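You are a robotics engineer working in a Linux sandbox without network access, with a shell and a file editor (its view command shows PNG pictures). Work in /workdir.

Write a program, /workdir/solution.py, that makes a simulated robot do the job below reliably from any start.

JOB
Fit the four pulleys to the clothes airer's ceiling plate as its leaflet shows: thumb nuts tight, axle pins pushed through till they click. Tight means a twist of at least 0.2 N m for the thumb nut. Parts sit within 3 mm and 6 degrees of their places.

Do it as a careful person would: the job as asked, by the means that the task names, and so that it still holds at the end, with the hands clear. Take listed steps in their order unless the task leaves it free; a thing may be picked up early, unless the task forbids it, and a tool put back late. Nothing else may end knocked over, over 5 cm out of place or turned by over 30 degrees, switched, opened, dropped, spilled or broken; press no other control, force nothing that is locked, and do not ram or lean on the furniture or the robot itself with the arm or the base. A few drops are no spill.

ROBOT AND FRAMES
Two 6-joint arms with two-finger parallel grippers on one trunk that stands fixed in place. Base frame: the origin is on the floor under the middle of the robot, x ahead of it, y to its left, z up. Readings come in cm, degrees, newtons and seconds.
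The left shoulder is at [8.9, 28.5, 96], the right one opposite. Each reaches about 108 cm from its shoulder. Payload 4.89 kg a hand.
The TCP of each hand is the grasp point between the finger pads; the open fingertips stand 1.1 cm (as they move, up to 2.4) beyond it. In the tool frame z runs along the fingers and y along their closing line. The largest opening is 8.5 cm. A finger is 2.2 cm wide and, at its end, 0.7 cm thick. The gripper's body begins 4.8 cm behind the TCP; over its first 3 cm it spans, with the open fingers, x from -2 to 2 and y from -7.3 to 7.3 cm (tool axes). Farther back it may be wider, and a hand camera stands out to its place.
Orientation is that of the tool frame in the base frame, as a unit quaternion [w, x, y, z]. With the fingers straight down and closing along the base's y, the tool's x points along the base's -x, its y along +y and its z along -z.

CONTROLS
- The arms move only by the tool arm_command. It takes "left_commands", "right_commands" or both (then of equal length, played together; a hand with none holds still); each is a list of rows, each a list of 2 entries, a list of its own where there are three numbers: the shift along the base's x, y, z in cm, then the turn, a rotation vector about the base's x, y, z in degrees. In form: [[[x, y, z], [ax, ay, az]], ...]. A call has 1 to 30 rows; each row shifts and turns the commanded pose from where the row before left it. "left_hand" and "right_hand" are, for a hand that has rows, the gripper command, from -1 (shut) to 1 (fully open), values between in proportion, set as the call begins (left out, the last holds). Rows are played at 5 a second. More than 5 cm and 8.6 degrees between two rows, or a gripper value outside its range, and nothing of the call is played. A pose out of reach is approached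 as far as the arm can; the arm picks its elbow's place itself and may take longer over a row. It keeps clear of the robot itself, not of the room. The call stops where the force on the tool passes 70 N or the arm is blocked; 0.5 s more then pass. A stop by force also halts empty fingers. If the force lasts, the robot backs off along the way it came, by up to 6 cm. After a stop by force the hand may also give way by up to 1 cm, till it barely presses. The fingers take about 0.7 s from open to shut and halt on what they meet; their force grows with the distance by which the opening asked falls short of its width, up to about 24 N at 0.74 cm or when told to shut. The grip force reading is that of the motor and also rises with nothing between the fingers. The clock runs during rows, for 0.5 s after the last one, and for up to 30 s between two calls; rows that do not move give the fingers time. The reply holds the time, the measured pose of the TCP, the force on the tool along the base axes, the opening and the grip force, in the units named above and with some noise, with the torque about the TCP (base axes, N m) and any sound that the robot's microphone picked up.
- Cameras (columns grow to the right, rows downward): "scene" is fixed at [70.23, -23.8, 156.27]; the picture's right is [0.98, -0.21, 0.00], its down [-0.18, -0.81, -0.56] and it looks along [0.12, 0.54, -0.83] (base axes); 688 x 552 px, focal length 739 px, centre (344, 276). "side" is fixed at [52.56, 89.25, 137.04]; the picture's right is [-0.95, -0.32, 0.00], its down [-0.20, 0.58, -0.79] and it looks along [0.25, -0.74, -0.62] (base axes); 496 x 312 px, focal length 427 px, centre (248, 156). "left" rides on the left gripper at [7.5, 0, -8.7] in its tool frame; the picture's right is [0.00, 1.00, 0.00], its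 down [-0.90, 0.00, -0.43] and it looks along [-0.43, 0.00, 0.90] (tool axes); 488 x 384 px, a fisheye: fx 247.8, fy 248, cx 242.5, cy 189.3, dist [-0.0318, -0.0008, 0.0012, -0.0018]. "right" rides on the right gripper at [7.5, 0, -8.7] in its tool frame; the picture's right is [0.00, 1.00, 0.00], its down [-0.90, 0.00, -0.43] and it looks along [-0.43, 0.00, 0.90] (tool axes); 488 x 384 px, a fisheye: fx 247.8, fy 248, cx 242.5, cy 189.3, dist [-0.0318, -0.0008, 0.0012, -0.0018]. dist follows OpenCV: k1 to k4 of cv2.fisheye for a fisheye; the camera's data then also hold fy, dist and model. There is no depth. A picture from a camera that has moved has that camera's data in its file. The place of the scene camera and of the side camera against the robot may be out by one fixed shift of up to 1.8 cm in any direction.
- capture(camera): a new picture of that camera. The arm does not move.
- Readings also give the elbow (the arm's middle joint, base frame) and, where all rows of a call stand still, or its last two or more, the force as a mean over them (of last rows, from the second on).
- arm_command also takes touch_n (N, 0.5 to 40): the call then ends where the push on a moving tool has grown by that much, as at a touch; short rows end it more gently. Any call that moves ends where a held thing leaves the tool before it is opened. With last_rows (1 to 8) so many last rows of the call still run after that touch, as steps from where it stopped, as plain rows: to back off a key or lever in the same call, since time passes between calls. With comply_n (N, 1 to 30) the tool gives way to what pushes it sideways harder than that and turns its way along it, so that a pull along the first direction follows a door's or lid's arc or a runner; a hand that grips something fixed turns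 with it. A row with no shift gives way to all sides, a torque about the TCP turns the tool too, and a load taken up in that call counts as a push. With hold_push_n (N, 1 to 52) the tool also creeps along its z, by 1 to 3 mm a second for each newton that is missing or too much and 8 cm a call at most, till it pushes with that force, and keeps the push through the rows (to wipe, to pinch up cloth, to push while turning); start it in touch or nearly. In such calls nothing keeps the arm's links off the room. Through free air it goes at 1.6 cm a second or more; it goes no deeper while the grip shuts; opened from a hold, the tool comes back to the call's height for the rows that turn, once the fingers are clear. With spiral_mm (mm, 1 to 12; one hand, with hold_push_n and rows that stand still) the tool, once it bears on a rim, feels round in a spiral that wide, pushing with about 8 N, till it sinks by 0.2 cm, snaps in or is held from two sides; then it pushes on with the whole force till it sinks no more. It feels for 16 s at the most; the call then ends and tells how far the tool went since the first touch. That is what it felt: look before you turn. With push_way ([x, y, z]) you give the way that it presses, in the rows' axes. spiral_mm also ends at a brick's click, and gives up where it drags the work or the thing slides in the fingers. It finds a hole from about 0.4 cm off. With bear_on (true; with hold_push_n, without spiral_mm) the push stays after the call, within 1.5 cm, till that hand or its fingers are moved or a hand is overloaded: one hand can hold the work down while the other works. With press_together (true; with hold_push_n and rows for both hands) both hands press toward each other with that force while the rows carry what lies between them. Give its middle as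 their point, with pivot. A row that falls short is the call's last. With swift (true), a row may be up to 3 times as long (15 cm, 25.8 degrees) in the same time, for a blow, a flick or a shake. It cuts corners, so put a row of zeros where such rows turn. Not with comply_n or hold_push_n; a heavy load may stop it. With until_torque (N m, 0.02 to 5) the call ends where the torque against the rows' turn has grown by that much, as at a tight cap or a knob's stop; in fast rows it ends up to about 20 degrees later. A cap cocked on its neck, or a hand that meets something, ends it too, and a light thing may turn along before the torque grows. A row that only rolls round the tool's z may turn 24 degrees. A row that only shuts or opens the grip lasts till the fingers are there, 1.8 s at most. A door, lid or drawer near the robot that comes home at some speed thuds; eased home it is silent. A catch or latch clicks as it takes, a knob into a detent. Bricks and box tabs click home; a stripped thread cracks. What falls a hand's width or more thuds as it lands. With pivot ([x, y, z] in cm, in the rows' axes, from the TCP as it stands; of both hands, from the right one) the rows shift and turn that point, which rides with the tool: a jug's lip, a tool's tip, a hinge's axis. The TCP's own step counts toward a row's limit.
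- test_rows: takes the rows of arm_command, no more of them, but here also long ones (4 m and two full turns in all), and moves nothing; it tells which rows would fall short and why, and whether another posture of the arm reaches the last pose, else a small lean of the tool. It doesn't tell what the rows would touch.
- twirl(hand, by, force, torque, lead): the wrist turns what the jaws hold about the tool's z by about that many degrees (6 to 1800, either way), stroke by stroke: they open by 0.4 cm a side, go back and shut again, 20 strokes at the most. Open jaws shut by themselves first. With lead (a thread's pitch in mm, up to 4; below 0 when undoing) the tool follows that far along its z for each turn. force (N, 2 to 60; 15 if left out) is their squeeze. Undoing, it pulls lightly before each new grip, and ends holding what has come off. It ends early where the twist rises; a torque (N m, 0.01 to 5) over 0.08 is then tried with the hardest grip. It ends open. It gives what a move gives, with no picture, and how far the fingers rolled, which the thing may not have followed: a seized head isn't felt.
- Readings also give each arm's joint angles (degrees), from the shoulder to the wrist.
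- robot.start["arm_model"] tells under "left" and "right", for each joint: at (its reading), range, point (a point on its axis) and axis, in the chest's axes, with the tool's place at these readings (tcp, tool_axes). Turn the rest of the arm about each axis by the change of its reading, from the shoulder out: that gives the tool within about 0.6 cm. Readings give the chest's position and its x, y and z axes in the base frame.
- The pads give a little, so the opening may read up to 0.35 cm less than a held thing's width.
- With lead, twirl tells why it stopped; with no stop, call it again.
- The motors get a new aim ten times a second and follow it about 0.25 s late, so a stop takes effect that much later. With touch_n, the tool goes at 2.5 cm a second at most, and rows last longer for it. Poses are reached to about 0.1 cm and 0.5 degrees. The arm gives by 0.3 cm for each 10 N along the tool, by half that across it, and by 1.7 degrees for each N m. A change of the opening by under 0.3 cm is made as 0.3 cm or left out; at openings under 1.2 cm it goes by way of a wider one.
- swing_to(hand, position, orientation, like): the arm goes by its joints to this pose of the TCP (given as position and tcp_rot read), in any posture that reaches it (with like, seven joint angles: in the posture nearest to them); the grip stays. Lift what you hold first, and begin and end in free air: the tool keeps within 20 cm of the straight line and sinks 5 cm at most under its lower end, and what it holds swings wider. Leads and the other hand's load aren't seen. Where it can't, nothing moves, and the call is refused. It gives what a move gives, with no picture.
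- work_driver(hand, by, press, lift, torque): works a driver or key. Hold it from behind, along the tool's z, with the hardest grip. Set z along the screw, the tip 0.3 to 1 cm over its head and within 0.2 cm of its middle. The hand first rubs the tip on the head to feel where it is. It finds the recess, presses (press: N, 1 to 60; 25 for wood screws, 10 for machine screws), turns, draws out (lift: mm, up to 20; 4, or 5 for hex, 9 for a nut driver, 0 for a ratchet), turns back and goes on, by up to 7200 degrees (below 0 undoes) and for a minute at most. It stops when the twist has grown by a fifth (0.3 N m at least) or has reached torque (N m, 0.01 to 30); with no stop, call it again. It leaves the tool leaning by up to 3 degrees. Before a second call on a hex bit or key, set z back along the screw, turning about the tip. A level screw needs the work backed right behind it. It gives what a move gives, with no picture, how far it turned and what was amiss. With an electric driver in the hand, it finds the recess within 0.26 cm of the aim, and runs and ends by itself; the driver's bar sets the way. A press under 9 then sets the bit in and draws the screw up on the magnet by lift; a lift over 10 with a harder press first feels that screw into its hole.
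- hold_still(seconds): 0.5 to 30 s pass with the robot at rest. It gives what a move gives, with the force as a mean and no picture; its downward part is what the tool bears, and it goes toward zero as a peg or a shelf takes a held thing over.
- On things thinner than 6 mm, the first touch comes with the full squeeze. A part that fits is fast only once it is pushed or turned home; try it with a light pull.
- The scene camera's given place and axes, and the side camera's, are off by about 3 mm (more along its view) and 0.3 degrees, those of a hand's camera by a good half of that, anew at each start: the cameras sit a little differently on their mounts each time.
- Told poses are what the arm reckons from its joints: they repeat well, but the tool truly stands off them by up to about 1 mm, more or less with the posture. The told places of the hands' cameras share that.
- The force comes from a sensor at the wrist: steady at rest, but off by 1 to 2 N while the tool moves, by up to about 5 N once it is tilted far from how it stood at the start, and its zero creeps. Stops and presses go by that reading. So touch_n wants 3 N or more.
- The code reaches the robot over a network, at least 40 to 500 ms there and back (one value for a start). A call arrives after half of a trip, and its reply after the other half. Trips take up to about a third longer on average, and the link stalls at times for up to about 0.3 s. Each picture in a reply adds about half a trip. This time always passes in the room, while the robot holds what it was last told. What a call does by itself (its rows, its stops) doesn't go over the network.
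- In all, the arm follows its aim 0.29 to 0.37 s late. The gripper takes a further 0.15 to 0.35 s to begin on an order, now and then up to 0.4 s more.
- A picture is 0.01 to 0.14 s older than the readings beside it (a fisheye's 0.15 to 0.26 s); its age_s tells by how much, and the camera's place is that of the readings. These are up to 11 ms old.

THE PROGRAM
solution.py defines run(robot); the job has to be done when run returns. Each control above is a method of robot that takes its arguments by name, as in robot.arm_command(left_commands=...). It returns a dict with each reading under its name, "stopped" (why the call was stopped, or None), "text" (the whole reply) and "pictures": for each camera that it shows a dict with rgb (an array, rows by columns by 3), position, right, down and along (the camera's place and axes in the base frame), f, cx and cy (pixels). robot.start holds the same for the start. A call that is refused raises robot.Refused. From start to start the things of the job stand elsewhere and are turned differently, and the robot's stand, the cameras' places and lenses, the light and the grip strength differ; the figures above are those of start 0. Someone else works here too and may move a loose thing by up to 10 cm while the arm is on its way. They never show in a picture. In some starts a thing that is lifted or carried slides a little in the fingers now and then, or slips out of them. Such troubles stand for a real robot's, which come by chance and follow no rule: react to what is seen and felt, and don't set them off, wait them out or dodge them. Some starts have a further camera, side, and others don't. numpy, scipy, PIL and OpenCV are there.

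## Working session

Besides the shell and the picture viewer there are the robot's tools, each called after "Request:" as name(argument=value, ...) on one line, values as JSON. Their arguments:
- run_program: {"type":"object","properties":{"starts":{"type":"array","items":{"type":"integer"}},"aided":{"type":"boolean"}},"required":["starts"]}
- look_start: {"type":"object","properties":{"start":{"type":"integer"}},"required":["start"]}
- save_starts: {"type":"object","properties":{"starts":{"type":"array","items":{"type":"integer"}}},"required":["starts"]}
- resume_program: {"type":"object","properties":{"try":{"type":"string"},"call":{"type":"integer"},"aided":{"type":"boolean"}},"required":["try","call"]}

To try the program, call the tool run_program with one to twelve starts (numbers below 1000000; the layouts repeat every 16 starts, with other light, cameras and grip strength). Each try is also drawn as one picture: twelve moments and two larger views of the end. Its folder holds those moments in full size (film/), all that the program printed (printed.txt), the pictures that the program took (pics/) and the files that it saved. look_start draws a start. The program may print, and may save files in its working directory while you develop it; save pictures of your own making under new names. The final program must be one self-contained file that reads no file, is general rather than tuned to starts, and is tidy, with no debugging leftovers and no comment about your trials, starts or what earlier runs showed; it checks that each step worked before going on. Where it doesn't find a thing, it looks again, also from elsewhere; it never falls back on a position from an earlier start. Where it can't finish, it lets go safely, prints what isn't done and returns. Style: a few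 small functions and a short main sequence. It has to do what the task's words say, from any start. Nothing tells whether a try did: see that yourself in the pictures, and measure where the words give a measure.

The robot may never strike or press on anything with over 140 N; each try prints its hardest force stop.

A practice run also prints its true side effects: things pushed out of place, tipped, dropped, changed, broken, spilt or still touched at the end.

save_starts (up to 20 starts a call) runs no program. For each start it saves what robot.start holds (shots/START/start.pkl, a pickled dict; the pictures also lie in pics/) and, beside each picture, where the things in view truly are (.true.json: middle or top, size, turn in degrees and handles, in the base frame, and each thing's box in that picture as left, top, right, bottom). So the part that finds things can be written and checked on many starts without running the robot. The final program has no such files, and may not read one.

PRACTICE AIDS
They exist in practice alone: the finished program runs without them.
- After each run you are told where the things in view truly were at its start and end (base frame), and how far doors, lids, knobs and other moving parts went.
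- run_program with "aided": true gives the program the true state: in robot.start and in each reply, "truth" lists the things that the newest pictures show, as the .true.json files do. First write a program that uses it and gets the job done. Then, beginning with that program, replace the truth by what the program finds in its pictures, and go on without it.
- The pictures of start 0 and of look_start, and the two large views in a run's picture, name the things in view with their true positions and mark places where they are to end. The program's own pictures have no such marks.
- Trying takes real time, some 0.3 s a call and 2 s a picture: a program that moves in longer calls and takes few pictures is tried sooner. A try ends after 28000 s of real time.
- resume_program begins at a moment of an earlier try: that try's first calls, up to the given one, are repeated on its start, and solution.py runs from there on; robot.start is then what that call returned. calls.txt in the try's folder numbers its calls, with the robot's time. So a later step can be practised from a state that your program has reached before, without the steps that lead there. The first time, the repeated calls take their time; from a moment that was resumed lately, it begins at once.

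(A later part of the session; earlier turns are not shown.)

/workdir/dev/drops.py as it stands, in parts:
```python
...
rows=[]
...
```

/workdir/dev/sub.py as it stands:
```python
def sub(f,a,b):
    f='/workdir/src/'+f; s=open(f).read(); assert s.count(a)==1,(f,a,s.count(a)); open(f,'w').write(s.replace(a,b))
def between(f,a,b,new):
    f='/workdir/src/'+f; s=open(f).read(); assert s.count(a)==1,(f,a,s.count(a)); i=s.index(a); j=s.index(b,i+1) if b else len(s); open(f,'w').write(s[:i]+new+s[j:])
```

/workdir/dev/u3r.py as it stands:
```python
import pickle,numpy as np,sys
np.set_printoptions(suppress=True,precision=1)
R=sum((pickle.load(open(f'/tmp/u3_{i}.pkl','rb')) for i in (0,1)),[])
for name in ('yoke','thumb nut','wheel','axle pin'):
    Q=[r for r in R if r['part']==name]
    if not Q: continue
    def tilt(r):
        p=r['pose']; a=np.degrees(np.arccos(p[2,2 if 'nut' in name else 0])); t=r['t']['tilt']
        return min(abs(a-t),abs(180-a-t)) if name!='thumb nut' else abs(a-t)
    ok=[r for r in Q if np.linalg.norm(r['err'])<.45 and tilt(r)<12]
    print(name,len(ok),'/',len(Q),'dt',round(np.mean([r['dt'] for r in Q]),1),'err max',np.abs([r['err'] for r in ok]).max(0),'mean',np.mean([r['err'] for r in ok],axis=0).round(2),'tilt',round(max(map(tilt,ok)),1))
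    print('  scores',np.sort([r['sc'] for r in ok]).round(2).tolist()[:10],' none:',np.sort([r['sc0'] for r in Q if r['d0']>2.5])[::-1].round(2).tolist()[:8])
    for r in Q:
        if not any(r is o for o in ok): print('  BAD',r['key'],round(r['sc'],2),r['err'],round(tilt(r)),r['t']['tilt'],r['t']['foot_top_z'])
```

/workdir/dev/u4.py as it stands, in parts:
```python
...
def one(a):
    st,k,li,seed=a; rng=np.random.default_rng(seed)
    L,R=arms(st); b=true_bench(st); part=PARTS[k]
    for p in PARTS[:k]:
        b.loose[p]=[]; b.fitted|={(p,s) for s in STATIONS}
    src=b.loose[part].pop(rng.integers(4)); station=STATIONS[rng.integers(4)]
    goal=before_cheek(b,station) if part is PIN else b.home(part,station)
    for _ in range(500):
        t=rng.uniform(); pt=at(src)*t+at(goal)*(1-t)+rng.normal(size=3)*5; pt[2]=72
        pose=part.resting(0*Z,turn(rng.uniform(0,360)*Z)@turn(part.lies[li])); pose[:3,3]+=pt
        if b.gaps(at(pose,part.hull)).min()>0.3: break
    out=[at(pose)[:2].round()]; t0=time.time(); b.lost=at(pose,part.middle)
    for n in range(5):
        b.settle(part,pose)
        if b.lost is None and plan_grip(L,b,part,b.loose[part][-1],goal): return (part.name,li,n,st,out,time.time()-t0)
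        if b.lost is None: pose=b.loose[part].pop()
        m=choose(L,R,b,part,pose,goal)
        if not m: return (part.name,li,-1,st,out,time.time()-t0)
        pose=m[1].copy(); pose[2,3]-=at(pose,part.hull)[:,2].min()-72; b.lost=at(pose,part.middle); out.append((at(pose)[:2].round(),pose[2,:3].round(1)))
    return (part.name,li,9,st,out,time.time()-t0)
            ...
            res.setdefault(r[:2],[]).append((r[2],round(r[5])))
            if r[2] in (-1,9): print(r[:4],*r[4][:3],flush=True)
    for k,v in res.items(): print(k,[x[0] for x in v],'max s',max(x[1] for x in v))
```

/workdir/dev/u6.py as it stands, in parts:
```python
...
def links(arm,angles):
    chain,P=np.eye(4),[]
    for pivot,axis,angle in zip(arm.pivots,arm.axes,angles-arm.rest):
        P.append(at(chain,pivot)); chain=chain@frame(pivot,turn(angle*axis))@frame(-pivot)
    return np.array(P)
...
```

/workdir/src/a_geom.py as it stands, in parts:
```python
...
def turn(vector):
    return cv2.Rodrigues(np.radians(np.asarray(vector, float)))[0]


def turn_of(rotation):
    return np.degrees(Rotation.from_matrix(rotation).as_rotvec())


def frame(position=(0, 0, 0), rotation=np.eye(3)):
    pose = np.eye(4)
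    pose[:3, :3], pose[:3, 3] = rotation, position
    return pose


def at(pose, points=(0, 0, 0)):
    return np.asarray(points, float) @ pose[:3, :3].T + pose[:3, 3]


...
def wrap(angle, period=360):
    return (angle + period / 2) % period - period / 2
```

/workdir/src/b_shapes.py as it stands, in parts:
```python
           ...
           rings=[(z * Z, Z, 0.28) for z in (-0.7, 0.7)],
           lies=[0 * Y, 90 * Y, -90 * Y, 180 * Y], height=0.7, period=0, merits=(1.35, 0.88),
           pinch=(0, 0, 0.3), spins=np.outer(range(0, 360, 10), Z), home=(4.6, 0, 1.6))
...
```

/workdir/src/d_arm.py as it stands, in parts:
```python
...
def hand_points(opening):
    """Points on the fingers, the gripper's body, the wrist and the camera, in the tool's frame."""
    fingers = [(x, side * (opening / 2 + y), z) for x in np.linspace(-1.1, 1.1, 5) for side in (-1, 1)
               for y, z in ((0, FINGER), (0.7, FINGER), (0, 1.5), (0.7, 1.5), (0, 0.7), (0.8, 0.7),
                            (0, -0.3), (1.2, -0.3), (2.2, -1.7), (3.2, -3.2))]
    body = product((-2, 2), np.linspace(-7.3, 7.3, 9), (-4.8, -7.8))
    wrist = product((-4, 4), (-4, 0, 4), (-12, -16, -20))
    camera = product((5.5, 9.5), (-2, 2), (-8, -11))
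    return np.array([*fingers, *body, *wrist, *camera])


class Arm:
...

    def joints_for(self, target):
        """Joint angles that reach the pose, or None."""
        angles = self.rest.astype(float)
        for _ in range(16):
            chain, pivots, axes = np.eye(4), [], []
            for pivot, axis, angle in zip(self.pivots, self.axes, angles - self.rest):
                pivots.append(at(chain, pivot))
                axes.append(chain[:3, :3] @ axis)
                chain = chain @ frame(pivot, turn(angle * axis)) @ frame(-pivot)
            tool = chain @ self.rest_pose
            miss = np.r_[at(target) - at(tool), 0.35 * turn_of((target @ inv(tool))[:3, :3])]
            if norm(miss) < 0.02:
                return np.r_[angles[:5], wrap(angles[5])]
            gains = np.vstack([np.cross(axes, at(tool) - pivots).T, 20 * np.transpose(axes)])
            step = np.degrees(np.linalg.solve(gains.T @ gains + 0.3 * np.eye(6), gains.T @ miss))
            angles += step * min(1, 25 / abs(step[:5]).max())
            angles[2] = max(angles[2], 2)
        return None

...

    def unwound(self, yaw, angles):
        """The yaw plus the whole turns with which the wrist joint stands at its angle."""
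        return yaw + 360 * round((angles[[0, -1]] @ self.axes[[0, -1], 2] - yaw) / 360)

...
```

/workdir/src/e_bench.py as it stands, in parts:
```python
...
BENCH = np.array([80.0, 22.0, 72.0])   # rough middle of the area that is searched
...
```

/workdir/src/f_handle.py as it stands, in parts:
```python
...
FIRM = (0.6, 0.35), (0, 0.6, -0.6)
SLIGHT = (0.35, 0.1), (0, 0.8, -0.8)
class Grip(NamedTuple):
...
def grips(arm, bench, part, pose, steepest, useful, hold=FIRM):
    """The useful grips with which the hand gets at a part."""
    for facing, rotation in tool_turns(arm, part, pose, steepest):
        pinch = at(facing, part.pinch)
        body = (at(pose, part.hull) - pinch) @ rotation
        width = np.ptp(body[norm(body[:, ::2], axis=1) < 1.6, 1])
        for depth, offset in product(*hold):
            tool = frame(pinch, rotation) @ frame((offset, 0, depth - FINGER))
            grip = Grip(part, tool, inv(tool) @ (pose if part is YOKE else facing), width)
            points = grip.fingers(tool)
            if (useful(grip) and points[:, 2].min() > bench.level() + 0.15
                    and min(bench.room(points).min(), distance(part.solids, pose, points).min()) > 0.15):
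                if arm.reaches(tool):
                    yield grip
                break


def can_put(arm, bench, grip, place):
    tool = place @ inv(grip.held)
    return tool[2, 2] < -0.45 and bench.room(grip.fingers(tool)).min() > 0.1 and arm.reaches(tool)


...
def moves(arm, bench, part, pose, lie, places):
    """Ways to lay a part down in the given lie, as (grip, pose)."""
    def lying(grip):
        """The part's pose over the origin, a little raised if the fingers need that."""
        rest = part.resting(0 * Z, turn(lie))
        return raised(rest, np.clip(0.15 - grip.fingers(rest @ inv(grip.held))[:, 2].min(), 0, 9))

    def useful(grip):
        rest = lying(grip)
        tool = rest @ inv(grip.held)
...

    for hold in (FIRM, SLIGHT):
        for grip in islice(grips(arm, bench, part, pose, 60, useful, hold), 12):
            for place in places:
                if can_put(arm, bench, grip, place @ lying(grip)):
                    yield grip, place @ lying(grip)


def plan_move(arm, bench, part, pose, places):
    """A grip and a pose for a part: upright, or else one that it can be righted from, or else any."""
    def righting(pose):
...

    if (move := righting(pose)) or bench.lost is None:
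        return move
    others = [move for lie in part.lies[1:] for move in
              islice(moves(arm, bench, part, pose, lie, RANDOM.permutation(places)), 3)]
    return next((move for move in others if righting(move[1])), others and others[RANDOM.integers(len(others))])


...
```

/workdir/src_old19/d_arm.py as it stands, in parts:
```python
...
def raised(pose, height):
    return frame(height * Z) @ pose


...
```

```bash
cd /workdir/dev; cat u3.py
```

```text
from off import *
sys.path.insert(0,'.')
from drops import rows as DROPS
_S={}
def samples(st):
    if st not in _S: _S[st]=pickle.load(open(f'/workdir/runs/019_start{st}/samples.pkl','rb'))
    return _S[st]
def things(s):
    T=s['truth']; return T['things'] if isinstance(T,dict) else T
def dropped(st,i):
    S=samples(st); s=S[i]; w=s['extra']['where']
    old=[t['centre'] for t in things(S[i-1]) if s['part'] in t['name'] and t['centre'][2]<77]
    c=[t for t in things(s) if s['part'] in t['name']]
    new=[t for t in c if all(np.linalg.norm(np.subtract(t['centre'],o))>0.25 for o in old)] or c
    return min(new,key=lambda t:np.linalg.norm(w[:2]-t['centre'][:2]))
NAMED={p.name:p for p in PARTS}
def case(st,i):
    S=samples(st)[i:i+3]; t=dropped(st,i); part=NAMED[S[0]['part']]
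    views=[View(s['picture'],s['width'],s['mount']) for s in S]
    b=true_bench(st); b.plate=S[0]['extra']['plate']; seen={}
    for s in S:
        for o in things(s): seen[tuple(np.round(o['centre']))]=o
    for p in PARTS:
        b.loose[p]=[tpose(o) for o in seen.values() if p.name in o['name'] and norm(np.subtract(o['centre'],t['centre']))>0.3]
    p=min(b.laid_out[PIN],key=lambda p:p[1,3])
    return S,t,part,views,b
def find(views,part,b,centre,reach,more=[]):
    ticks=np.arange(-reach,reach,0.3)
    seeds=np.array(list(product(ticks,ticks,(0.6,1.4,2.2))))+np.r_[centre[:2],b.level()]
    seeds=seeds[b.gaps(seeds)>0]
    return search(views,part,seeds,b.level(),[at(p,part.middle) for p in b.known(part)]+more)
def overlay(s,view,part,pose,c,label):
    px=view.pixels(np.array(c)); r=52 if part is YOKE else 35
    im=crop(s['picture']['rgb'],px,r,104/r); im=(255*(im/255)**0.75).astype(np.uint8); f=104/r
    rows=part.edges[(at(inv(pose),view.eye)@SIGHTS.T).argmax()]
    for p in (view.pixels(at(pose,rows[:,:3]+part.middle))-px+r)*f: cv2.circle(im,(int(p[0]*16),int(p[1]*16)),16,(0,255,0),-1,cv2.LINE_AA,4)
    cv2.putText(im,label,(2,12),0,0.45,(255,255,0)); return im
if __name__=='__main__':
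    out=[]
    for r in DROPS[int(sys.argv[1])::2]:
        if len(sys.argv)>2 and r[0] not in sys.argv[2:]: continue
        st,i=int(r[3]),r[4]; S,t,part,views,b=case(st,i)
        if t['centre'][2]<70: continue
        c=S[0]['extra']['where']
        if norm(c[:2]-t['centre'][:2])>6: c=np.array(t['centre'])+[3,-3,0]
        t0=time.time(); sc,pose=find(views,part,b,c,8); dt=time.time()-t0
        mid=at(pose,part.middle)
        sc0,pose0=find(views,part,b,c,8,[np.array(t['centre'])+d for d in ([0,0,0],[1,0,0],[-1,0,0],[0,1,0],[0,-1,0])])
        out.append(dict(key=f'{st-200}.{i}',part=part.name,sc=sc,pose=pose,err=mid-t['centre'],t=t,sc0=sc0,d0=norm(at(pose0,part.middle)-t['centre']),dt=dt))
        pickle.dump(out,open(f'/tmp/u3_{sys.argv[1]}.pkl','wb'))
```

```bash
cd /workdir/dev; python -c "
from drops import rows; print(len(rows), rows[0], set(r[0] for r in rows))" | tail -1; (OMP_NUM_THREADS=1 timeout 500 python u3.py 0 "thumb nut" nut > /dev/null & OMP_NUM_THREADS=1 timeout 500 python u3.py 1 "thumb nut" nut >/dev/null; wait); python u3r.py
```

```text
133 ('axle pin', 2.0, 'd', '224', 7, np.float64(1.7), 90, [72.8, 74.2]) {'yoke', 'thumb nut', 'axle pin', 'wheel'}
thumb nut 30 / 30 dt 5.1 err max [0.1 0.2 0.2] mean [ 0. -0. -0.] tilt 5.3
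  scores [0.91, 0.93, 0.99, 1.01, 1.03, 1.04, 1.06, 1.13, 1.15, 1.17]  none: [0.88, 0.82, 0.79, 0.77, 0.73, 0.71, 0.67, 0.66]
```

```bash
cd /workdir/dev; python - <<'E'
from sub import *
sub('b_shapes.py',"merits=(1.35, 0.88)","merits=(1.35, 0.87)")
between('d_arm.py','    def joints_for(','    def unwound(','''    def links(self, angles):
        """The joints' pivots and axes, and the tool's pose, at these joint angles."""
        chain, pivots, axes = np.eye(4), [], []
        for pivot, axis, angle in zip(self.pivots, self.axes, angles - self.rest):
            pivots.append(at(chain, pivot))
            axes.append(chain[:3, :3] @ axis)
            chain = chain @ frame(pivot, turn(angle * axis)) @ frame(-pivot)
        return np.array(pivots), np.array(axes), chain @ self.rest_pose

    def joints_for(self, target):
        """Joint angles that reach the pose, or None."""
        angles = self.rest.astype(float)
        for _ in range(16):
            pivots, axes, tool = self.links(angles)
            miss = np.r_[at(target) - at(tool), 0.35 * turn_of((target @ inv(tool))[:3, :3])]
            if norm(miss) < 0.02:
                return np.r_[angles[:5], wrap(angles[5])]
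            gains = np.vstack([np.cross(axes, at(tool) - pivots).T, 20 * axes.T])
            step = np.degrees(np.linalg.solve(gains.T @ gains + 0.3 * np.eye(6), gains.T @ miss))
            angles += step * min(1, 25 / abs(step[:5]).max())
            angles[2] = max(angles[2], 2)
        return None

    def reaches(self, target, headroom=7):
        """Whether the arm gets to the pose and straight above it, with the elbow still bent and
        the wrist's joints well over the bench."""
        for height in (0, headroom):
            angles = self.joints_for(raised(target, height))
            if (angles is None or angles[2] < 16 or self.links(angles)[0][3:5, 2].min() < BENCH[2] + 14
                    or (abs(angles - self.ranges.mean(1)) > np.ptp(self.ranges, axis=1) / 2 - 2).any()):
                return False
        return True

''')
sub('d_arm.py','''    wrist = product((-4, 4), (-4, 0, 4), (-12, -16, -20))
''','''    wrist = product((-4.5, 4.5), (-4.5, 0, 4.5), (-12, -16, -20, -25, -30))
''')
sub('f_handle.py','''                if arm.reaches(tool):
                    yield grip''','''                if arm.reaches(tool) and arm.reaches(tool @ frame(-3 * Z)):
                    yield grip''')
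between('f_handle.py','''    for hold in (FIRM, SLIGHT):''','def plan_move(','''    def plain_way(grip, place):
        """A hand that leans far must not roll far as well."""
        tools = grip.tool, place @ inv(grip.held)
        return (max(tool[2, 2] for tool in tools) < -0.8
                or np.ptp([arm.joints_for(tool)[-1] for tool in tools]) < 60)

    for hold in (FIRM, SLIGHT):
        for grip in islice(grips(arm, bench, part, pose, 60, useful, hold), 36):
            for place in np.array(places) @ lying(grip):
                if can_put(arm, bench, grip, place) and plain_way(grip, place):
                    yield grip, place


''')
E
(OMP_NUM_THREADS=1 python u2.py 0 > /tmp/u2b0.txt & OMP_NUM_THREADS=1 python u2.py 1 > /tmp/u2b1.txt; wait);  cat /tmp/u2b?.txt | sed 's/ [0-9]*$//' > /tmp/b; diff /tmp/a /tmp/b; sed -i 's/out.append((at(pose)\[:2\].round(),pose\[2,:3\].round(1)))/out.append((at(pose)[:2].round().tolist(),pose[2,:3].round(1).tolist(),yaw_and_lean(m[1]@inv(m[0].held))[1][:2].round().tolist()))/; s/if r\[2\] in (-1,9): print/if r[2] in (-1,9) or "V" in os.environ: print/' u4.py; V=1 OMP_NUM_THREADS=1 timeout 400 python u4.py 2 24
```

```text
1,2c1,2
< 0 23/0>3 -6/0>4 -20/5>3 -29/0>3 | -19/0>4 -30/0>4 -30/0>4 -19/25>4o[5s] | -2/0>4 -2/0>4 -2/0>4 -2/0>4 | 2/0>4 2/0>4 2/0>4 2/0>4 |
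< 2 -9/0>1 13/0>1 4/5>0 9/15>0 | -19/0>1 -30/0>0 -30/0>0 -30/25>0o[5s] | 7/0>0 7/0>0 7/0>0 7/0>0 | 0/0>1 0/0>1 0/0>1 0/0>1 |
---
> 0 23/0>3 -6/0>4 -20/5>3 -29/0>3 | -19/0>4 -30/0>4 -30/0>4 -19/25>4o[4s] | -2/0>4 -2/0>4 -2/0>4 -2/0>4 | 2/0>4 2/0>4 2/0>4 2/0>4 |
> 2 -9/0>1 13/0>1 4/5>0 9/15>0 | -19/0>1 -30/0>0 -30/0>0 -30/25>0o[4s] | 7/0>0 7/0>0 7/0>0 7/0>0 | 0/0>1 0/0>1 0/0>1 0/0>1 |
11c11
< 5 170/0>1 -14/0>-178 3/0>-178 -18/0>-178 | -30/0>1 -40/0>1 -30/30>1o[6s] MOVE([105.  -4.] right (45, array([92.6,  0.1, 72.7])))[27s] | -5/0>1 -5/0>1 -5/0>1 -5/0>1 | 177/0>1 MOVE([68. 22.] left (0, array([73.5, 16. , 72.7]))) -3/0>-178 -3/0>-178 |
---
> 5 170/0>1 -14/0>-178 3/5>-178 -18/0>-178 | -30/0>1 -40/0>1 -30/30>1o[5s] MOVE([105.  -4.] right None)[40s] | -5/0>1 -5/0>1 -5/0>1 -5/0>1 | 177/0>1 MOVE([68. 22.] left (0, array([73.5, 16. , 72.7]))) -3/0>-178 -3/0>-178 |
15,16c15,16
< 13 -5/0>0 -14/0>0 -5/0>0 14/0>0 | -19/0>0 -30/0>0 -30/0>0 -30/0>0 | 5/0>0 5/0>0 5/0>0 5/0>0 | -4/0>0 -4/0>0 -4/0>0 -4/0>0 |
< 15 -13/0>-1 -13/0>-1 13/0>0 3/0>0 | -30/0>-1 -19/0>0 -30/0>-1 -30/0>-1 | -7/0>0 -7/0>0 -7/0>0 -7/0>0 | -5/0>0 -5/0>0 -5/0>0 -5/0>0 |
---
> 13 -5/0>0 -14/0>0 -5/5>0 13/5>0 | -19/0>0 -30/0>0 -30/0>0 -30/0>0 | 5/0>0 5/0>0 5/0>0 5/0>0 | -4/0>0 -4/0>0 -4/0>0 -4/0>0 |
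> 15 -13/0>-1 -13/0>-1 13/0>0 3/0>0 | -30/0>-1 -19/5>-1 -30/0>-1 -30/0>-1 | -7/0>0 -7/0>0 -7/0>0 -7/0>0 | -5/0>0 -5/0>0 -5/0>0 -5/0>0 |
('wheel', 1, 1, 0) [71. 33.] ([87.0, 33.0], [0.0, 0.0, 1.0], [60.0, 4.0])
('wheel', 1, 1, 1) [66. 32.] ([66.0, 30.0], [0.0, 0.0, 1.0], [5.0, 60.0])
('wheel', 1, 1, 2) [75. 25.] ([73.0, 31.0], [0.0, 0.0, 1.0], [60.0, 1.0])
('wheel', 1, 1, 3) [66. 34.] ([70.0, 10.0], [0.0, 0.0, 1.0], [60.0, -0.0])
('wheel', 1, 1, 4) [72. 22.] ([72.0, 16.0], [0.0, 0.0, 1.0], [60.0, 4.0])
('wheel', 1, 1, 5) [83. 32.] ([83.0, 32.0], [0.0, 0.0, 1.0], [60.0, 2.0])
('wheel', 1, 1, 6) [75. 44.] ([73.0, 44.0], [0.0, 0.0, 1.0], [45.0, 39.0])
('wheel', 1, 1, 7) [71. 21.] ([71.0, 21.0], [0.0, 0.0, 1.0], [60.0, 6.0])
('wheel', 1, 1, 8) [88. 30.] ([86.0, 30.0], [0.0, 0.0, 1.0], [60.0, 1.0])
('wheel', 1, 1, 9) [76. 51.] ([82.0, 35.0], [0.0, 0.0, 1.0], [-59.0, -11.0])
('wheel', 1, 1, 10) [81. 31.] ([81.0, 27.0], [0.0, 0.0, 1.0], [60.0, -1.0])
('wheel', 1, 1, 11) [69. 17.] ([69.0, 13.0], [0.0, 0.0, 1.0], [-44.0, 41.0])
('wheel', 1, 1, 12) [86. 31.] ([86.0, 31.0], [0.0, 0.0, 1.0], [60.0, 3.0])
('wheel', 1, 1, 13) [71. 34.] ([71.0, 34.0], [0.0, 0.0, 1.0], [60.0, -0.0])
('wheel', 1, 1, 14) [86. 38.] ([88.0, 32.0], [0.0, 0.0, 1.0], [60.0, -0.0])
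('wheel', 1, 1, 15) [85. 38.] ([85.0, 32.0], [0.0, 0.0, 1.0], [60.0, -1.0])
('wheel', 1, 1, 0) [70. 53.] ([88.0, 29.0], [0.0, 0.0, 1.0], [-60.0, -4.0])
('wheel', 1, 1, 1) [88. 37.] ([92.0, 33.0], [0.0, 0.0, 1.0], [60.0, -5.0])
('wheel', 1, 1, 2) [89. 35.] ([73.0, 31.0], [0.0, 0.0, 1.0], [60.0, 1.0])
('wheel', 1, 1, 3) [81. 44.] ([95.0, 22.0], [0.0, 0.0, 1.0], [-60.0, -0.0])
('wheel', 1, 1, 4) [66. 37.] ([88.0, 33.0], [0.0, 0.0, 1.0], [60.0, 4.0])
('wheel', 1, 1, 5) [91. 35.] ([89.0, 33.0], [0.0, 0.0, 1.0], [60.0, 2.0])
('wheel', 1, 1, 6) [69. 38.] ([69.0, 38.0], [0.0, 0.0, 1.0], [45.0, 39.0])
('wheel', 1, 1, 7) [72. 59.] ([86.0, 43.0], [0.0, 0.0, 1.0], [60.0, 6.0])
('wheel', 1) [1, 1, 1, 1, 1, 1, 1, 1, 1, 1, 1, 1, 1, 1, 1, 1, 1, 1, 1, 1, 1, 1, 1, 1] max s 3
```

```bash
cd /workdir; ls; wc -l src/*; cat src/d_arm.py; cat src/f_handle.py
```

```text
build.sh
dev
pics
resume.sh
runs
shots
solution.py
src
src_old19
src_old20
src_old21
start0
v
   63 src/a_geom.py
  224 src/b_shapes.py
  216 src/c_vision.py
  162 src/d_arm.py
  215 src/e_bench.py
  262 src/f_handle.py
  288 src/g_job.py
   61 src/z_dev.py
 1491 total

# ---------------------------------------------------------------- arms

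FINGER = 2.3   # how far the fingertips stand beyond the TCP
PARKED = {"left": frame((55, 40, 100), DOWN), "right": frame((38, -26, 100), DOWN)}


class Setback(Exception):
    """A step did not work out and has to be begun again."""


def require(condition, complaint):
    if not condition:
        raise Setback(complaint)


def attitude(yaw, lean=(0, 0, 0)):
    """The tool pointing down, turned by yaw about the vertical and then tipped by `lean`."""
    return turn(lean) @ turn(yaw * Z) @ DOWN


def yaw_and_lean(pose):
    fingers = pose[:3, 2]
    lean = unit(np.cross(-Z, fingers)) * np.degrees(np.arccos(np.clip(-fingers[2], -1, 1)))
    return heading(turn(-lean) @ pose[:3, :3] @ DOWN), lean


def hand_points(opening):
    """Points on the fingers, the gripper's body, the wrist and the camera, in the tool's frame."""
    fingers = [(x, side * (opening / 2 + y), z) for x in np.linspace(-1.1, 1.1, 5) for side in (-1, 1)
               for y, z in ((0, FINGER), (0.7, FINGER), (0, 1.5), (0.7, 1.5), (0, 0.7), (0.8, 0.7),
                            (0, -0.3), (1.2, -0.3), (2.2, -1.7), (3.2, -3.2))]
    body = product((-2, 2), np.linspace(-7.3, 7.3, 9), (-4.8, -7.8))
    wrist = product((-4.5, 4.5), (-4.5, 0, 4.5), (-12, -16, -20, -25, -30))
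    camera = product((5.5, 9.5), (-2, 2), (-8, -11))
    return np.array([*fingers, *body, *wrist, *camera])


class Arm:
    def __init__(self, robot, hand):
        self.robot, self.hand, self.reply = robot, hand, robot.start
        self.mount = np.zeros(6)
        self.load = None   # the Grip on the part that it holds
        self.post = None   # where it holds the plate down
        self.heard_click = False
        model, joints = robot.start["arm_model"][hand], [0, 1, 3, 4, 5, 6]
        chest = frame(robot.start["chest position"], np.transpose(robot.start["chest axes"]))
        self.rest, self.ranges = (np.array(model[key])[joints] for key in ("at", "range"))
        self.pivots = at(chest, model["point"])[joints]
        self.axes = unit(np.array(model["axis"])[joints] @ chest[:3, :3].T)
        self.rest_pose = chest @ frame(model["tcp"], np.transpose(model["tool_axes"]))

    def read(self, name):
        return np.array(self.reply[f"{self.hand}_{name}"])

    def pose(self):
        w, *xyz = self.read("tcp_rot")
        return frame(self.read("position"), Rotation.from_quat([*xyz, w]).as_matrix())

    def links(self, angles):
        """The joints' pivots and axes, and the tool's pose, at these joint angles."""
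        chain, pivots, axes = np.eye(4), [], []
        for pivot, axis, angle in zip(self.pivots, self.axes, angles - self.rest):
            pivots.append(at(chain, pivot))
            axes.append(chain[:3, :3] @ axis)
            chain = chain @ frame(pivot, turn(angle * axis)) @ frame(-pivot)
        return np.array(pivots), np.array(axes), chain @ self.rest_pose

    def joints_for(self, target):
        """Joint angles that reach the pose, or None."""
        angles = self.rest.astype(float)
        for _ in range(16):
            pivots, axes, tool = self.links(angles)
            miss = np.r_[at(target) - at(tool), 0.35 * turn_of((target @ inv(tool))[:3, :3])]
            if norm(miss) < 0.02:
                return np.r_[angles[:5], wrap(angles[5])]
            gains = np.vstack([np.cross(axes, at(tool) - pivots).T, 20 * axes.T])
            step = np.degrees(np.linalg.solve(gains.T @ gains + 0.3 * np.eye(6), gains.T @ miss))
            angles += step * min(1, 25 / abs(step[:5]).max())
            angles[2] = max(angles[2], 2)
        return None

    def reaches(self, target, headroom=7):
        """Whether the arm gets to the pose and straight above it, with the elbow still bent and
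        the wrist's joints well over the bench."""
        for height in (0, headroom):
            angles = self.joints_for(raised(target, height))
            if (angles is None or angles[2] < 16 or self.links(angles)[0][3:5, 2].min() < BENCH[2] + 14
                    or (abs(angles - self.ranges.mean(1)) > np.ptp(self.ranges, axis=1) / 2 - 2).any()):
                return False
        return True

    def unwound(self, yaw, angles):
        """The yaw plus the whole turns with which the wrist joint stands at its angle."""
        return yaw + 360 * round((angles[[0, -1]] @ self.axes[[0, -1], 2] - yaw) / 360)

    def play(self, rows, opening=None, **options):
        """Play rows of (shift, turn). Tells whether they ran to their end."""
        if opening is not None:
            options[f"{self.hand}_hand"] = float(np.clip(opening / 4.25 - 1, -1, 1))
        for first in range(0, len(rows), 30):
            options[f"{self.hand}_commands"] = np.array(rows[first:first + 30], float).tolist()
            self.reply = self.robot.arm_command(**options)
            self.heard_click |= "snap" in self.reply["text"]
            if self.reply["stopped"]:
                require(not self.slipped(), "the part slipped out of the fingers")
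                return False
        return True

    def slipped(self):
        lost = "left the tool" in (self.reply["stopped"] or "")
        return self.load is not None and (lost or abs(self.read("width") - self.load.width) > 0.45)

    def shift(self, way, step=4.5, **options):
        count = int(norm(way) / step) + 1
        return self.play([(way / count, 0 * Z)] * count, **options)

    def grip(self, opening):
        self.play([(0 * Z, 0 * Z)] * 2, opening)
        return float(self.read("width"))

    def twist(self, angle, torque):
        """Turn what the fingers pinch clockwise. Tells whether it took that torque (N m)."""
        self.reply = self.robot.twirl(hand=self.hand, by=angle, torque=torque, force=60)
        return "rose to the torque asked" in self.reply["text"]

    def path(self, target, step=4.5):
        """Poses on the straight way to the target, a row apart."""
        start, angles = self.pose(), self.joints_for(target)
        require(angles is not None, "a pose is out of reach")
        (yaw0, lean0), (yaw1, lean1) = yaw_and_lean(start), yaw_and_lean(target)
        yaw0, yaw1 = self.unwound(yaw0, self.read("joint angles")), self.unwound(yaw1, angles)
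        length, angle = norm(at(target) - at(start)), abs(yaw1 - yaw0) + norm(lean1 - lean0)
        knots = np.linspace([*at(start), yaw0, *lean0], [*at(target), yaw1, *lean1],
                            int(max(length / step, angle / 8.4)) + 2)
        return [frame(knot[:3], attitude(knot[3], knot[4:])) for knot in knots]

    def follow(self, poses, opening=None):
        rows = [(at(b) - at(a), turn_of((b @ inv(a))[:3, :3])) for a, b in zip(poses, poses[1:])]
        require(self.play(rows + [(0 * Z, 0 * Z)], opening), "the arm was stopped on its way")
        require(norm(at(self.pose()) - at(poses[-1])) < 1, "the arm fell short")

    def go(self, target, opening=None):
        self.follow(self.path(target), opening)

    def aim(self, target, opening=None):
        """Go to the pose and take out what the arm then still stands off."""
        for _ in range(3):
            self.go(target, opening)
            miss, opening = inv(target) @ self.pose(), None
            if norm(at(miss)) < 0.06 and norm(turn_of(miss[:3, :3])) < 0.4:
                break

    def give(self, force):
        """How far the arm gives under a force on the tool."""
        fingers = self.pose()[:3, 2]
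        return 0.028 * force + 0.012 * (force @ fingers) * fingers

    def look(self):
        picture = self.robot.capture(camera=self.hand)["pictures"][self.hand]
        return View(picture, 0 if self.load else float(self.read("width")), self.mount)



# ---------------------------------------------------------------- fetching and carrying

# How deep a part may lie between the fingertips, and how far off their middle.
FIRM = (0.6, 0.35), (0, 0.6, -0.6)
SLIGHT = (0.35, 0.1), (0, 0.8, -0.8)


class Grip(NamedTuple):
    part: Part
    tool: np.ndarray   # the hand's pose as it takes the part
    held: np.ndarray   # the part's pose in the hand
    width: float

    def opening(self):
        return self.width + 1.2

    def fingers(self, tool):
        return at(tool, hand_points(self.opening()))


def tool_turns(arm, part, pose, steepest):
    """Ways for the hand to stand to a part, as (the part's frame, rotation), the most upright first."""
    outward, ways = unit((at(pose) - arm.pivots[0]) * [1, 1, 0]), []
    for spin, side in product(part.spins, (1, -1)):
        facing = spun(pose, spin)
        across = side * facing[:3, 1]
        ahead = unit(np.cross(across, Z))
        for pitch in range(-steepest, min(steepest, 30) + 1, 5) if abs(across[2]) < 0.6 else ():
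            rotation = np.c_[-ahead, across, np.cross(across, ahead)] @ turn(-pitch * Y)
            cost = abs(pitch) + 80 * abs(across[2]) - 2 * ahead @ outward - 0.1 * side
            ways.append((cost + (part is YOKE) * norm(spin) / 2, facing, rotation))
    return [way[1:] for way in sorted(ways, key=lambda way: way[0])]


def grips(arm, bench, part, pose, steepest, useful, hold=FIRM):
    """The useful grips with which the hand gets at a part."""
    for facing, rotation in tool_turns(arm, part, pose, steepest):
        pinch = at(facing, part.pinch)
        body = (at(pose, part.hull) - pinch) @ rotation
        width = np.ptp(body[norm(body[:, ::2], axis=1) < 1.6, 1])
        for depth, offset in product(*hold):
            tool = frame(pinch, rotation) @ frame((offset, 0, depth - FINGER))
            grip = Grip(part, tool, inv(tool) @ (pose if part is YOKE else facing), width)
            points = grip.fingers(tool)
            if (useful(grip) and points[:, 2].min() > bench.level() + 0.15
                    and min(bench.room(points).min(), distance(part.solids, pose, points).min()) > 0.15):
                if arm.reaches(tool) and arm.reaches(tool @ frame(-3 * Z)):
                    yield grip
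                break


def can_put(arm, bench, grip, place):
    tool = place @ inv(grip.held)
    return tool[2, 2] < -0.45 and bench.room(grip.fingers(tool)).min() > 0.1 and arm.reaches(tool)


def plan_grip(arm, bench, part, pose, goal=None):
    """A grip with which the arm gets a level part to the goal, or None."""
    def upright(grip):
        return (grip.tool @ grip.held)[2, 2] > 0.999

    steepest = 60 if goal is None else 0 if part is PIN else 30
    return next((grip for grip in grips(arm, bench, part, pose, steepest, upright)
                 if goal is None or can_put(arm, bench, grip, goal)), None)


def look_closely(arm, bench, part, pose, goal=None):
    """Look from above till the part is seen where the hand waits. Gives its pose and a grip."""
    for _ in range(4):
        grip = plan_grip(arm, bench, part, pose, goal)
        require(grip, f"the {part.name} is out of reach")
        arm.go(raised(grip.tool, 7), 7)
        bench.forget(part, pose)
        seen = [new for new in bench.spot([arm.look()], part, at(pose), 3 if part.rack else 12)
                if all(norm(at(new) - at(other)) > 1.5 for other in bench.loose[part])]
        require(seen, f"the {part.name} is gone")
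        before, pose = pose, min(seen, key=lambda new: norm(at(new) - at(pose)))
        bench.remember(part, pose)
        if norm(at(pose) - at(before)) < 1 and alike(part, before, pose, 8):
            grip = plan_grip(arm, bench, part, pose, goal)
            require(grip, f"the {part.name} is out of reach")
            return pose, grip
    raise Setback(f"the {part.name} does not stay in its place")


def take(arm, bench, pose, grip):
    part, fingers = grip.part, grip.tool[:3, 2]
    bench.forget(part, pose)
    if norm((raised(grip.tool, 7) - arm.pose())[:3] * [8, 8, 8, 1]) > 2.5:
        arm.go(raised(grip.tool @ frame(-3 * Z), 6))
    arm.aim(grip.tool @ frame(-3 * Z), grip.opening())
    arm.shift(3 * fingers, step=0.5, touch_n=6)
    log('take', part.name, at(grip.tool), *yaw_and_lean(grip.tool), at(arm.pose()) - at(grip.tool), arm.read('ft_force'))  # dev
    require((at(grip.tool) - at(arm.pose())) @ fingers < 0.3, f"the fingers met something beside the {part.name}")
    width = arm.grip(0)
    log('  width', width, grip.width)  # dev
    require(abs(width - grip.width) < 0.45, f"the fingers missed the {part.name}")
    held = inv(arm.pose()) @ grip.tool @ grip.held
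    held[1, 3] = grip.held[1, 3]
    arm.load = grip._replace(held=held, width=width)
    truth(arm, part, held, 'gripped')  # dev
    arm.shift(2 * Z, step=1)


def carry(arm, bench, place):
    """Bring the held part to the pose, no higher than the things on the way call for."""
    grip = arm.load
    poses, heights = arm.path(place @ inv(grip.held), 2), np.arange(0, 10, 0.5)
    points = np.vstack([at(grip.held, grip.part.hull), hand_points(grip.width)[::3]])
    swept = np.array([at(pose, points) for pose in poses])
    needs = np.full(len(poses), heights[-1])
    for height in heights[::-1]:
        needs[(needs <= height + 0.5) & (bench.room(swept + height * Z).min(1) > 1)] = height
    apart = np.clip(abs(np.arange(len(poses)) - np.arange(len(poses))[:, None]) - 1, 0, None)
    lifts = (needs - 1.5 * apart).max(1)
    log('carry', ' '.join(f'{lift:.0f}' for lift in lifts))  # dev
    arm.follow([raised(poses[0], height) for height in np.arange(0, lifts[0], 2)]
               + [raised(pose, lift) for pose, lift in zip(poses, lifts)]
               + [raised(poses[-1], height) for height in np.arange(0, lifts[-1], 2)[::-1]])


def check_held(arm, view):
    """Correct the part's pose in the hand by the view."""
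    part, held, view.gap = arm.load.part, arm.load.held, arm.load.width
    require(not arm.slipped(), f"the {part.name} slipped out")
    pose, quality = refine([view], part.outline, arm.pose() @ held, [0.2, 0.1, 0, 0, 0, 0.3])
    log('held', part.name, at(inv(arm.pose() @ held) @ pose), quality)  # dev
    truth(arm, part, held, 'held')  # dev
    if quality > 0.5:
        arm.load = arm.load._replace(held=inv(arm.pose()) @ pose)


def asides(way, first):
    """Small shifts across the way by which a hole is sought."""
    return [0 * Z] + [0.16 * turn(angle * way) @ first for angle in (0, 120, 240, 180, 60, 300)]


def lower(arm, target, height):
    """Lower what the hand holds onto its seat, giving way sideways. Tells how far short it stays."""
    arm.aim(raised(target, height))
    unloaded, stalls = arm.read("ft_force"), 0
    arm.shift(-(height + 0.15) * Z, step=0.25, touch_n=4)
    for _ in range(20):
        force, short = arm.read("ft_force") - unloaded, arm.pose()[2, 3] - target[2, 3]
        log('  lower', at(arm.pose()) - at(target), force, bool(arm.reply['stopped']))  # dev
        stalls += force[2] > 2.5
        if short < 0.12 or stalls == 4:
            break
        arm.shift(arm.give(force - 6 * Z))
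    return short


def let_go(arm, opening):
    arm.load = None
    arm.grip(opening)
    arm.shift(7 * Z, step=2.5)


def set_down(arm, bench, place):
    carry(arm, bench, raised(place, 1.5))
    arm.shift(-1.6 * Z, step=0.25, touch_n=3)
    bench.lost = at(place, arm.load.part.middle)
    let_go(arm, arm.load.opening())


def park(arm):
    arm.post = None
    if norm(at(arm.pose()) - at(PARKED[arm.hand])) > 2:
        arm.shift(8 * Z, step=2)
        arm.go(PARKED[arm.hand])


def free_places(left, bench, part, pose, goal):
    """Free places that the left hand reaches with ease, as level frames, the nearest first."""
    steps = sorted(np.array(list(product(range(-40, 41, 2), range(-40, 41, 2), [0]))), key=norm)
    points = np.r_[at(pose)[:2], bench.level()] + np.array(steps)
    points = points[(bench.beyond(points) < 0) & (bench.gaps(points + 0.2 * Z) > 2.9)]
    for point, yaw in product(points, (0, 45, -45, 90, -90, 135, -135, 180)):
        place = frame(point, turn((heading(goal) + yaw) * Z))
        body = at(place, part.hull * [1, 1, 0] + 0.2 * Z)
        if (bench.gaps(body).min() > 1.6 and bench.beyond(body).max() < 2.5
                and left.reaches(frame(point + 3 * Z, turn(-15 * Y) @ DOWN))):
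            yield place


def moves(arm, bench, part, pose, lie, places):
    """Ways to lay a part down in the given lie, as (grip, pose)."""
    def lying(grip):
        """The part's pose over the origin, a little raised if the fingers need that."""
        rest = part.resting(0 * Z, turn(lie))
        return raised(rest, np.clip(0.15 - grip.fingers(rest @ inv(grip.held))[:, 2].min(), 0, 9))

    def useful(grip):
        rest = lying(grip)
        tool = rest @ inv(grip.held)
        return tool[2, 2] < -0.45 and abs(tool[2, 1]) < 0.2 and at(rest, part.hull)[:, 2].min() < 0.7

    def plain_way(grip, place):
        """A hand that leans far must not roll far as well."""
        tools = grip.tool, place @ inv(grip.held)
        return (max(tool[2, 2] for tool in tools) < -0.8
                or np.ptp([arm.joints_for(tool)[-1] for tool in tools]) < 60)

    for hold in (FIRM, SLIGHT):
        for grip in islice(grips(arm, bench, part, pose, 60, useful, hold), 36):
            for place in np.array(places) @ lying(grip):
                if can_put(arm, bench, grip, place) and plain_way(grip, place):
                    yield grip, place


def plan_move(arm, bench, part, pose, places):
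    """A grip and a pose for a part: upright, or else one that it can be righted from, or else any."""
    def righting(pose):
        return next(moves(arm, bench, part, pose, part.lies[0], places), None)

    if (move := righting(pose)) or bench.lost is None:
        return move
    others = [move for lie in part.lies[1:] for move in
              islice(moves(arm, bench, part, pose, lie, RANDOM.permutation(places)), 3)]
    return next((move for move in others if righting(move[1])), others and others[RANDOM.integers(len(others))])


def move_aside(left, right, bench, part, pose, goal):
    """Stand a part where the left hand can take it well. Gives the pose that it was put in."""
    places = list(islice(free_places(left, bench, part, pose, goal), 200))
    arm = next((arm for arm in (left, right) if plan_move(arm, bench, part, pose, places)), None)
    require(arm, f"the {part.name} cannot be got at")
    park(right if arm is left else left)
    if bench.lost is None:
        pose, _ = look_closely(arm, bench, part, pose)
    move = plan_move(arm, bench, part, pose, places)
    require(move, f"the {part.name} cannot be got at")
    log('move', arm.hand, at(pose), pose[2, :3], 'to', at(move[1]), move[1][2, :3], *yaw_and_lean(move[1] @ inv(move[0].held)))  # dev
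    take(arm, bench, pose, move[0])
    set_down(arm, bench, move[1])
    arm.shift(5 * Z)
    park(right)
    return move[1]


def supply(left, right, bench, part, goal):
    """See to it that a part lies so that the left hand can bring it to the goal. Gives its pose."""
    for _ in range(6):
        if bench.lost is not None:
            park(right)
            pose = find_lost(left, bench, part)
            bench.settle(part, pose)
        if bench.lost is not None:
            move_aside(left, right, bench, part, pose, goal)
            continue
        if not bench.loose[part]:
            park(right)
            bench.count(look_around(left, LOOKOUTS, 6), part)
            require(bench.loose[part], f"no loose {part.name} is to be found")
        poses = sorted(bench.loose[part], key=lambda pose: norm(at(pose) - at(goal)))
        for pose in poses:
            if plan_grip(left, bench, part, pose, goal):
                return pose
        bench.settle(part, move_aside(left, right, bench, part, poses[0], goal))
    raise Setback(f"the {part.name} does not come to lie as it should")
```

```bash
cd /workdir; cat dev/u2.py; cat /tmp/a | head -80; cat build.sh
```

```text
from off import *
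for st in range(int(sys.argv[1]),16,2):
    L,R=arms(st); b=true_bench(st); out=[]; t00=time.time()
    for part in PARTS:
        for station in STATIONS:
            goal=before_cheek(b,station) if part is PIN else b.home(part,station); t0=time.time()
            poses=sorted(b.loose[part],key=lambda p:norm(at(p)-at(goal)))
            for pose in poses:
                g=plan_grip(L,b,part,pose,goal)
                if g: break
            if g:
                y,l=yaw_and_lean(g.tool); y2,_=yaw_and_lean(goal@inv(g.held)); o=at(g.held,part.pinch)
                s='%d/%d>%d'%(y,round(norm(l)),y2)+('' if abs(o[0])<.01 else 'o')+('' if abs(o[2]-1.7)<.01 else 's')+('x' if g.width<2.2 and part is YOKE else '')
            else:
                pose=poses[0]; places=list(islice(free_places(L,b,part,pose,goal),200))
                for arm in (L,R):
                    m=plan_move(arm,b,part,pose,places)
                    if m: break
                s='MOVE(%s %s %s)'%(at(pose)[:2].round(),arm.hand,m and (round(norm(yaw_and_lean(m[0].tool)[1])),at(m[1]).round(1)))
            if time.time()-t0>2: s+='[%.0fs]'%(time.time()-t0)
            out.append(s); b.forget(part,pose); b.lost=None; b.fitted.add((part,station))
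        out.append('|')
    print(st,' '.join(out),round(time.time()-t00),flush=True)
0 23/0>3 -6/0>4 -20/5>3 -29/0>3 | -19/0>4 -30/0>4 -30/0>4 -19/25>4o[5s] | -2/0>4 -2/0>4 -2/0>4 -2/0>4 | 2/0>4 2/0>4 2/0>4 2/0>4 |
2 -9/0>1 13/0>1 4/5>0 9/15>0 | -19/0>1 -30/0>0 -30/0>0 -30/25>0o[5s] | 7/0>0 7/0>0 7/0>0 7/0>0 | 0/0>1 0/0>1 0/0>1 0/0>1 |
4 5/0>4 1/0>4 20/5>4 9/0>3 | -30/0>4 -30/0>4 -40/0>3 -30/0>4 | -6/0>4 -6/0>4 -6/0>4 -6/0>4 | -14/0>4 -14/0>4 -14/0>4 -14/0>4 |
6 13/0>-3 -4/0>-3 0/0>-4 -6/0>-4 | 0/0>-4 -30/0>-4 -19/0>-3 -30/0>-4 | -2/0>-4 -2/0>-4 -2/0>-4 -2/0>-4 | -7/0>-4 -7/0>-4 -7/0>-4 -7/0>-4 |
8 35/0>0 17/0>1 9/0>0 4/0>0 | -19/0>1 -19/0>1 -30/0>0 -30/0>0 | 1/0>0 1/0>0 1/0>0 1/0>0 | 1/0>0 1/0>0 1/0>0 1/0>0 |
10 20/0>-1 -29/0>-1 7/0>-1 4/0>-1 | -40/0>-1 -30/0>-1 -40/0>-1 -40/0>-1 | 4/0>-1 4/0>-1 4/0>-1 4/0>-1 | 12/0>0 12/0>0 12/0>0 12/0>0 |
12 6/0>3 13/0>3 20/0>2 -2/0>3 | -30/0>3 -30/0>3 -30/0>3 -30/0>3 | 11/0>3 11/0>3 11/0>3 11/0>3 | 1/0>3 1/0>3 1/0>3 1/0>3 |
14 0/0>0 1/0>0 0/0>0 -1/0>0 | -10/0>0 -30/0>0 -19/0>0 -40/0>0 | -6/0>0 -6/0>0 -6/0>0 -6/0>0 | 5/0>0 5/0>0 5/0>0 5/0>0 |
1 0/0>-5 -12/0>-5 -2/0>-5 -35/0>-4 | -19/0>-4 -19/10>-4 -30/0>-5 -30/0>-5 | 1/0>-5 1/0>-5 1/0>-5 1/0>-5 | 3/0>-4 3/0>-4 3/0>-4 3/0>-4 |
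3 -7/0>0 13/0>0 1/10>0 -10/15>0 | -30/0>0 -30/0>0 -30/0>0 -30/0>0 | 1/0>0 1/0>0 1/0>0 1/5>0 | 7/0>0 7/0>0 7/0>0 7/0>0 |
5 170/0>1 -14/0>-178 3/0>-178 -18/0>-178 | -30/0>1 -40/0>1 -30/30>1o[6s] MOVE([105.  -4.] right (45, array([92.6,  0.1, 72.7])))[27s] | -5/0>1 -5/0>1 -5/0>1 -5/0>1 | 177/0>1 MOVE([68. 22.] left (0, array([73.5, 16. , 72.7]))) -3/0>-178 -3/0>-178 |
7 26/0>5 -23/0>6 14/0>6 -11/0>6 | -19/0>6 -19/0>6 -19/0>6 -19/0>6 | -1/0>6 -1/0>6 -1/0>6 -1/0>6 | 1/0>6 1/0>6 1/0>6 1/0>6 |
9 9/0>11 -9/0>11 0/0>11 -28/0>10 | -30/0>11o -30/0>11 -30/0>11 -30/0>11 | 0/0>11 0/0>11 0/0>11 0/0>11 | 1/0>11 1/0>11 1/0>11 1/0>11 |
11 0/0>2 6/0>1 1/0>2 20/0>1 | -30/0>1 -30/0>1 -19/0>2 -30/0>1 | -9/0>2 -9/0>2 -9/0>2 -9/0>2 | -4/0>2 -4/0>2 -4/0>2 -4/0>2 |
13 -5/0>0 -14/0>0 -5/0>0 14/0>0 | -19/0>0 -30/0>0 -30/0>0 -30/0>0 | 5/0>0 5/0>0 5/0>0 5/0>0 | -4/0>0 -4/0>0 -4/0>0 -4/0>0 |
15 -13/0>-1 -13/0>-1 13/0>0 3/0>0 | -30/0>-1 -19/0>0 -30/0>-1 -30/0>-1 | -7/0>0 -7/0>0 -7/0>0 -7/0>0 | -5/0>0 -5/0>0 -5/0>0 -5/0>0 |
#!/bin/sh
# dev: with logging; final: without
cd /workdir/src
if [ "$1" = final ]; then cat [a-g]_*.py | grep -v '  # dev$' > ../solution.py; else cat [a-g]_*.py z_dev.py $2 > ../solution.py; fi
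python -m pyflakes ../solution.py 2>/dev/null; python -c "import ast;ast.parse(open('/workdir/solution.py').read())"
```

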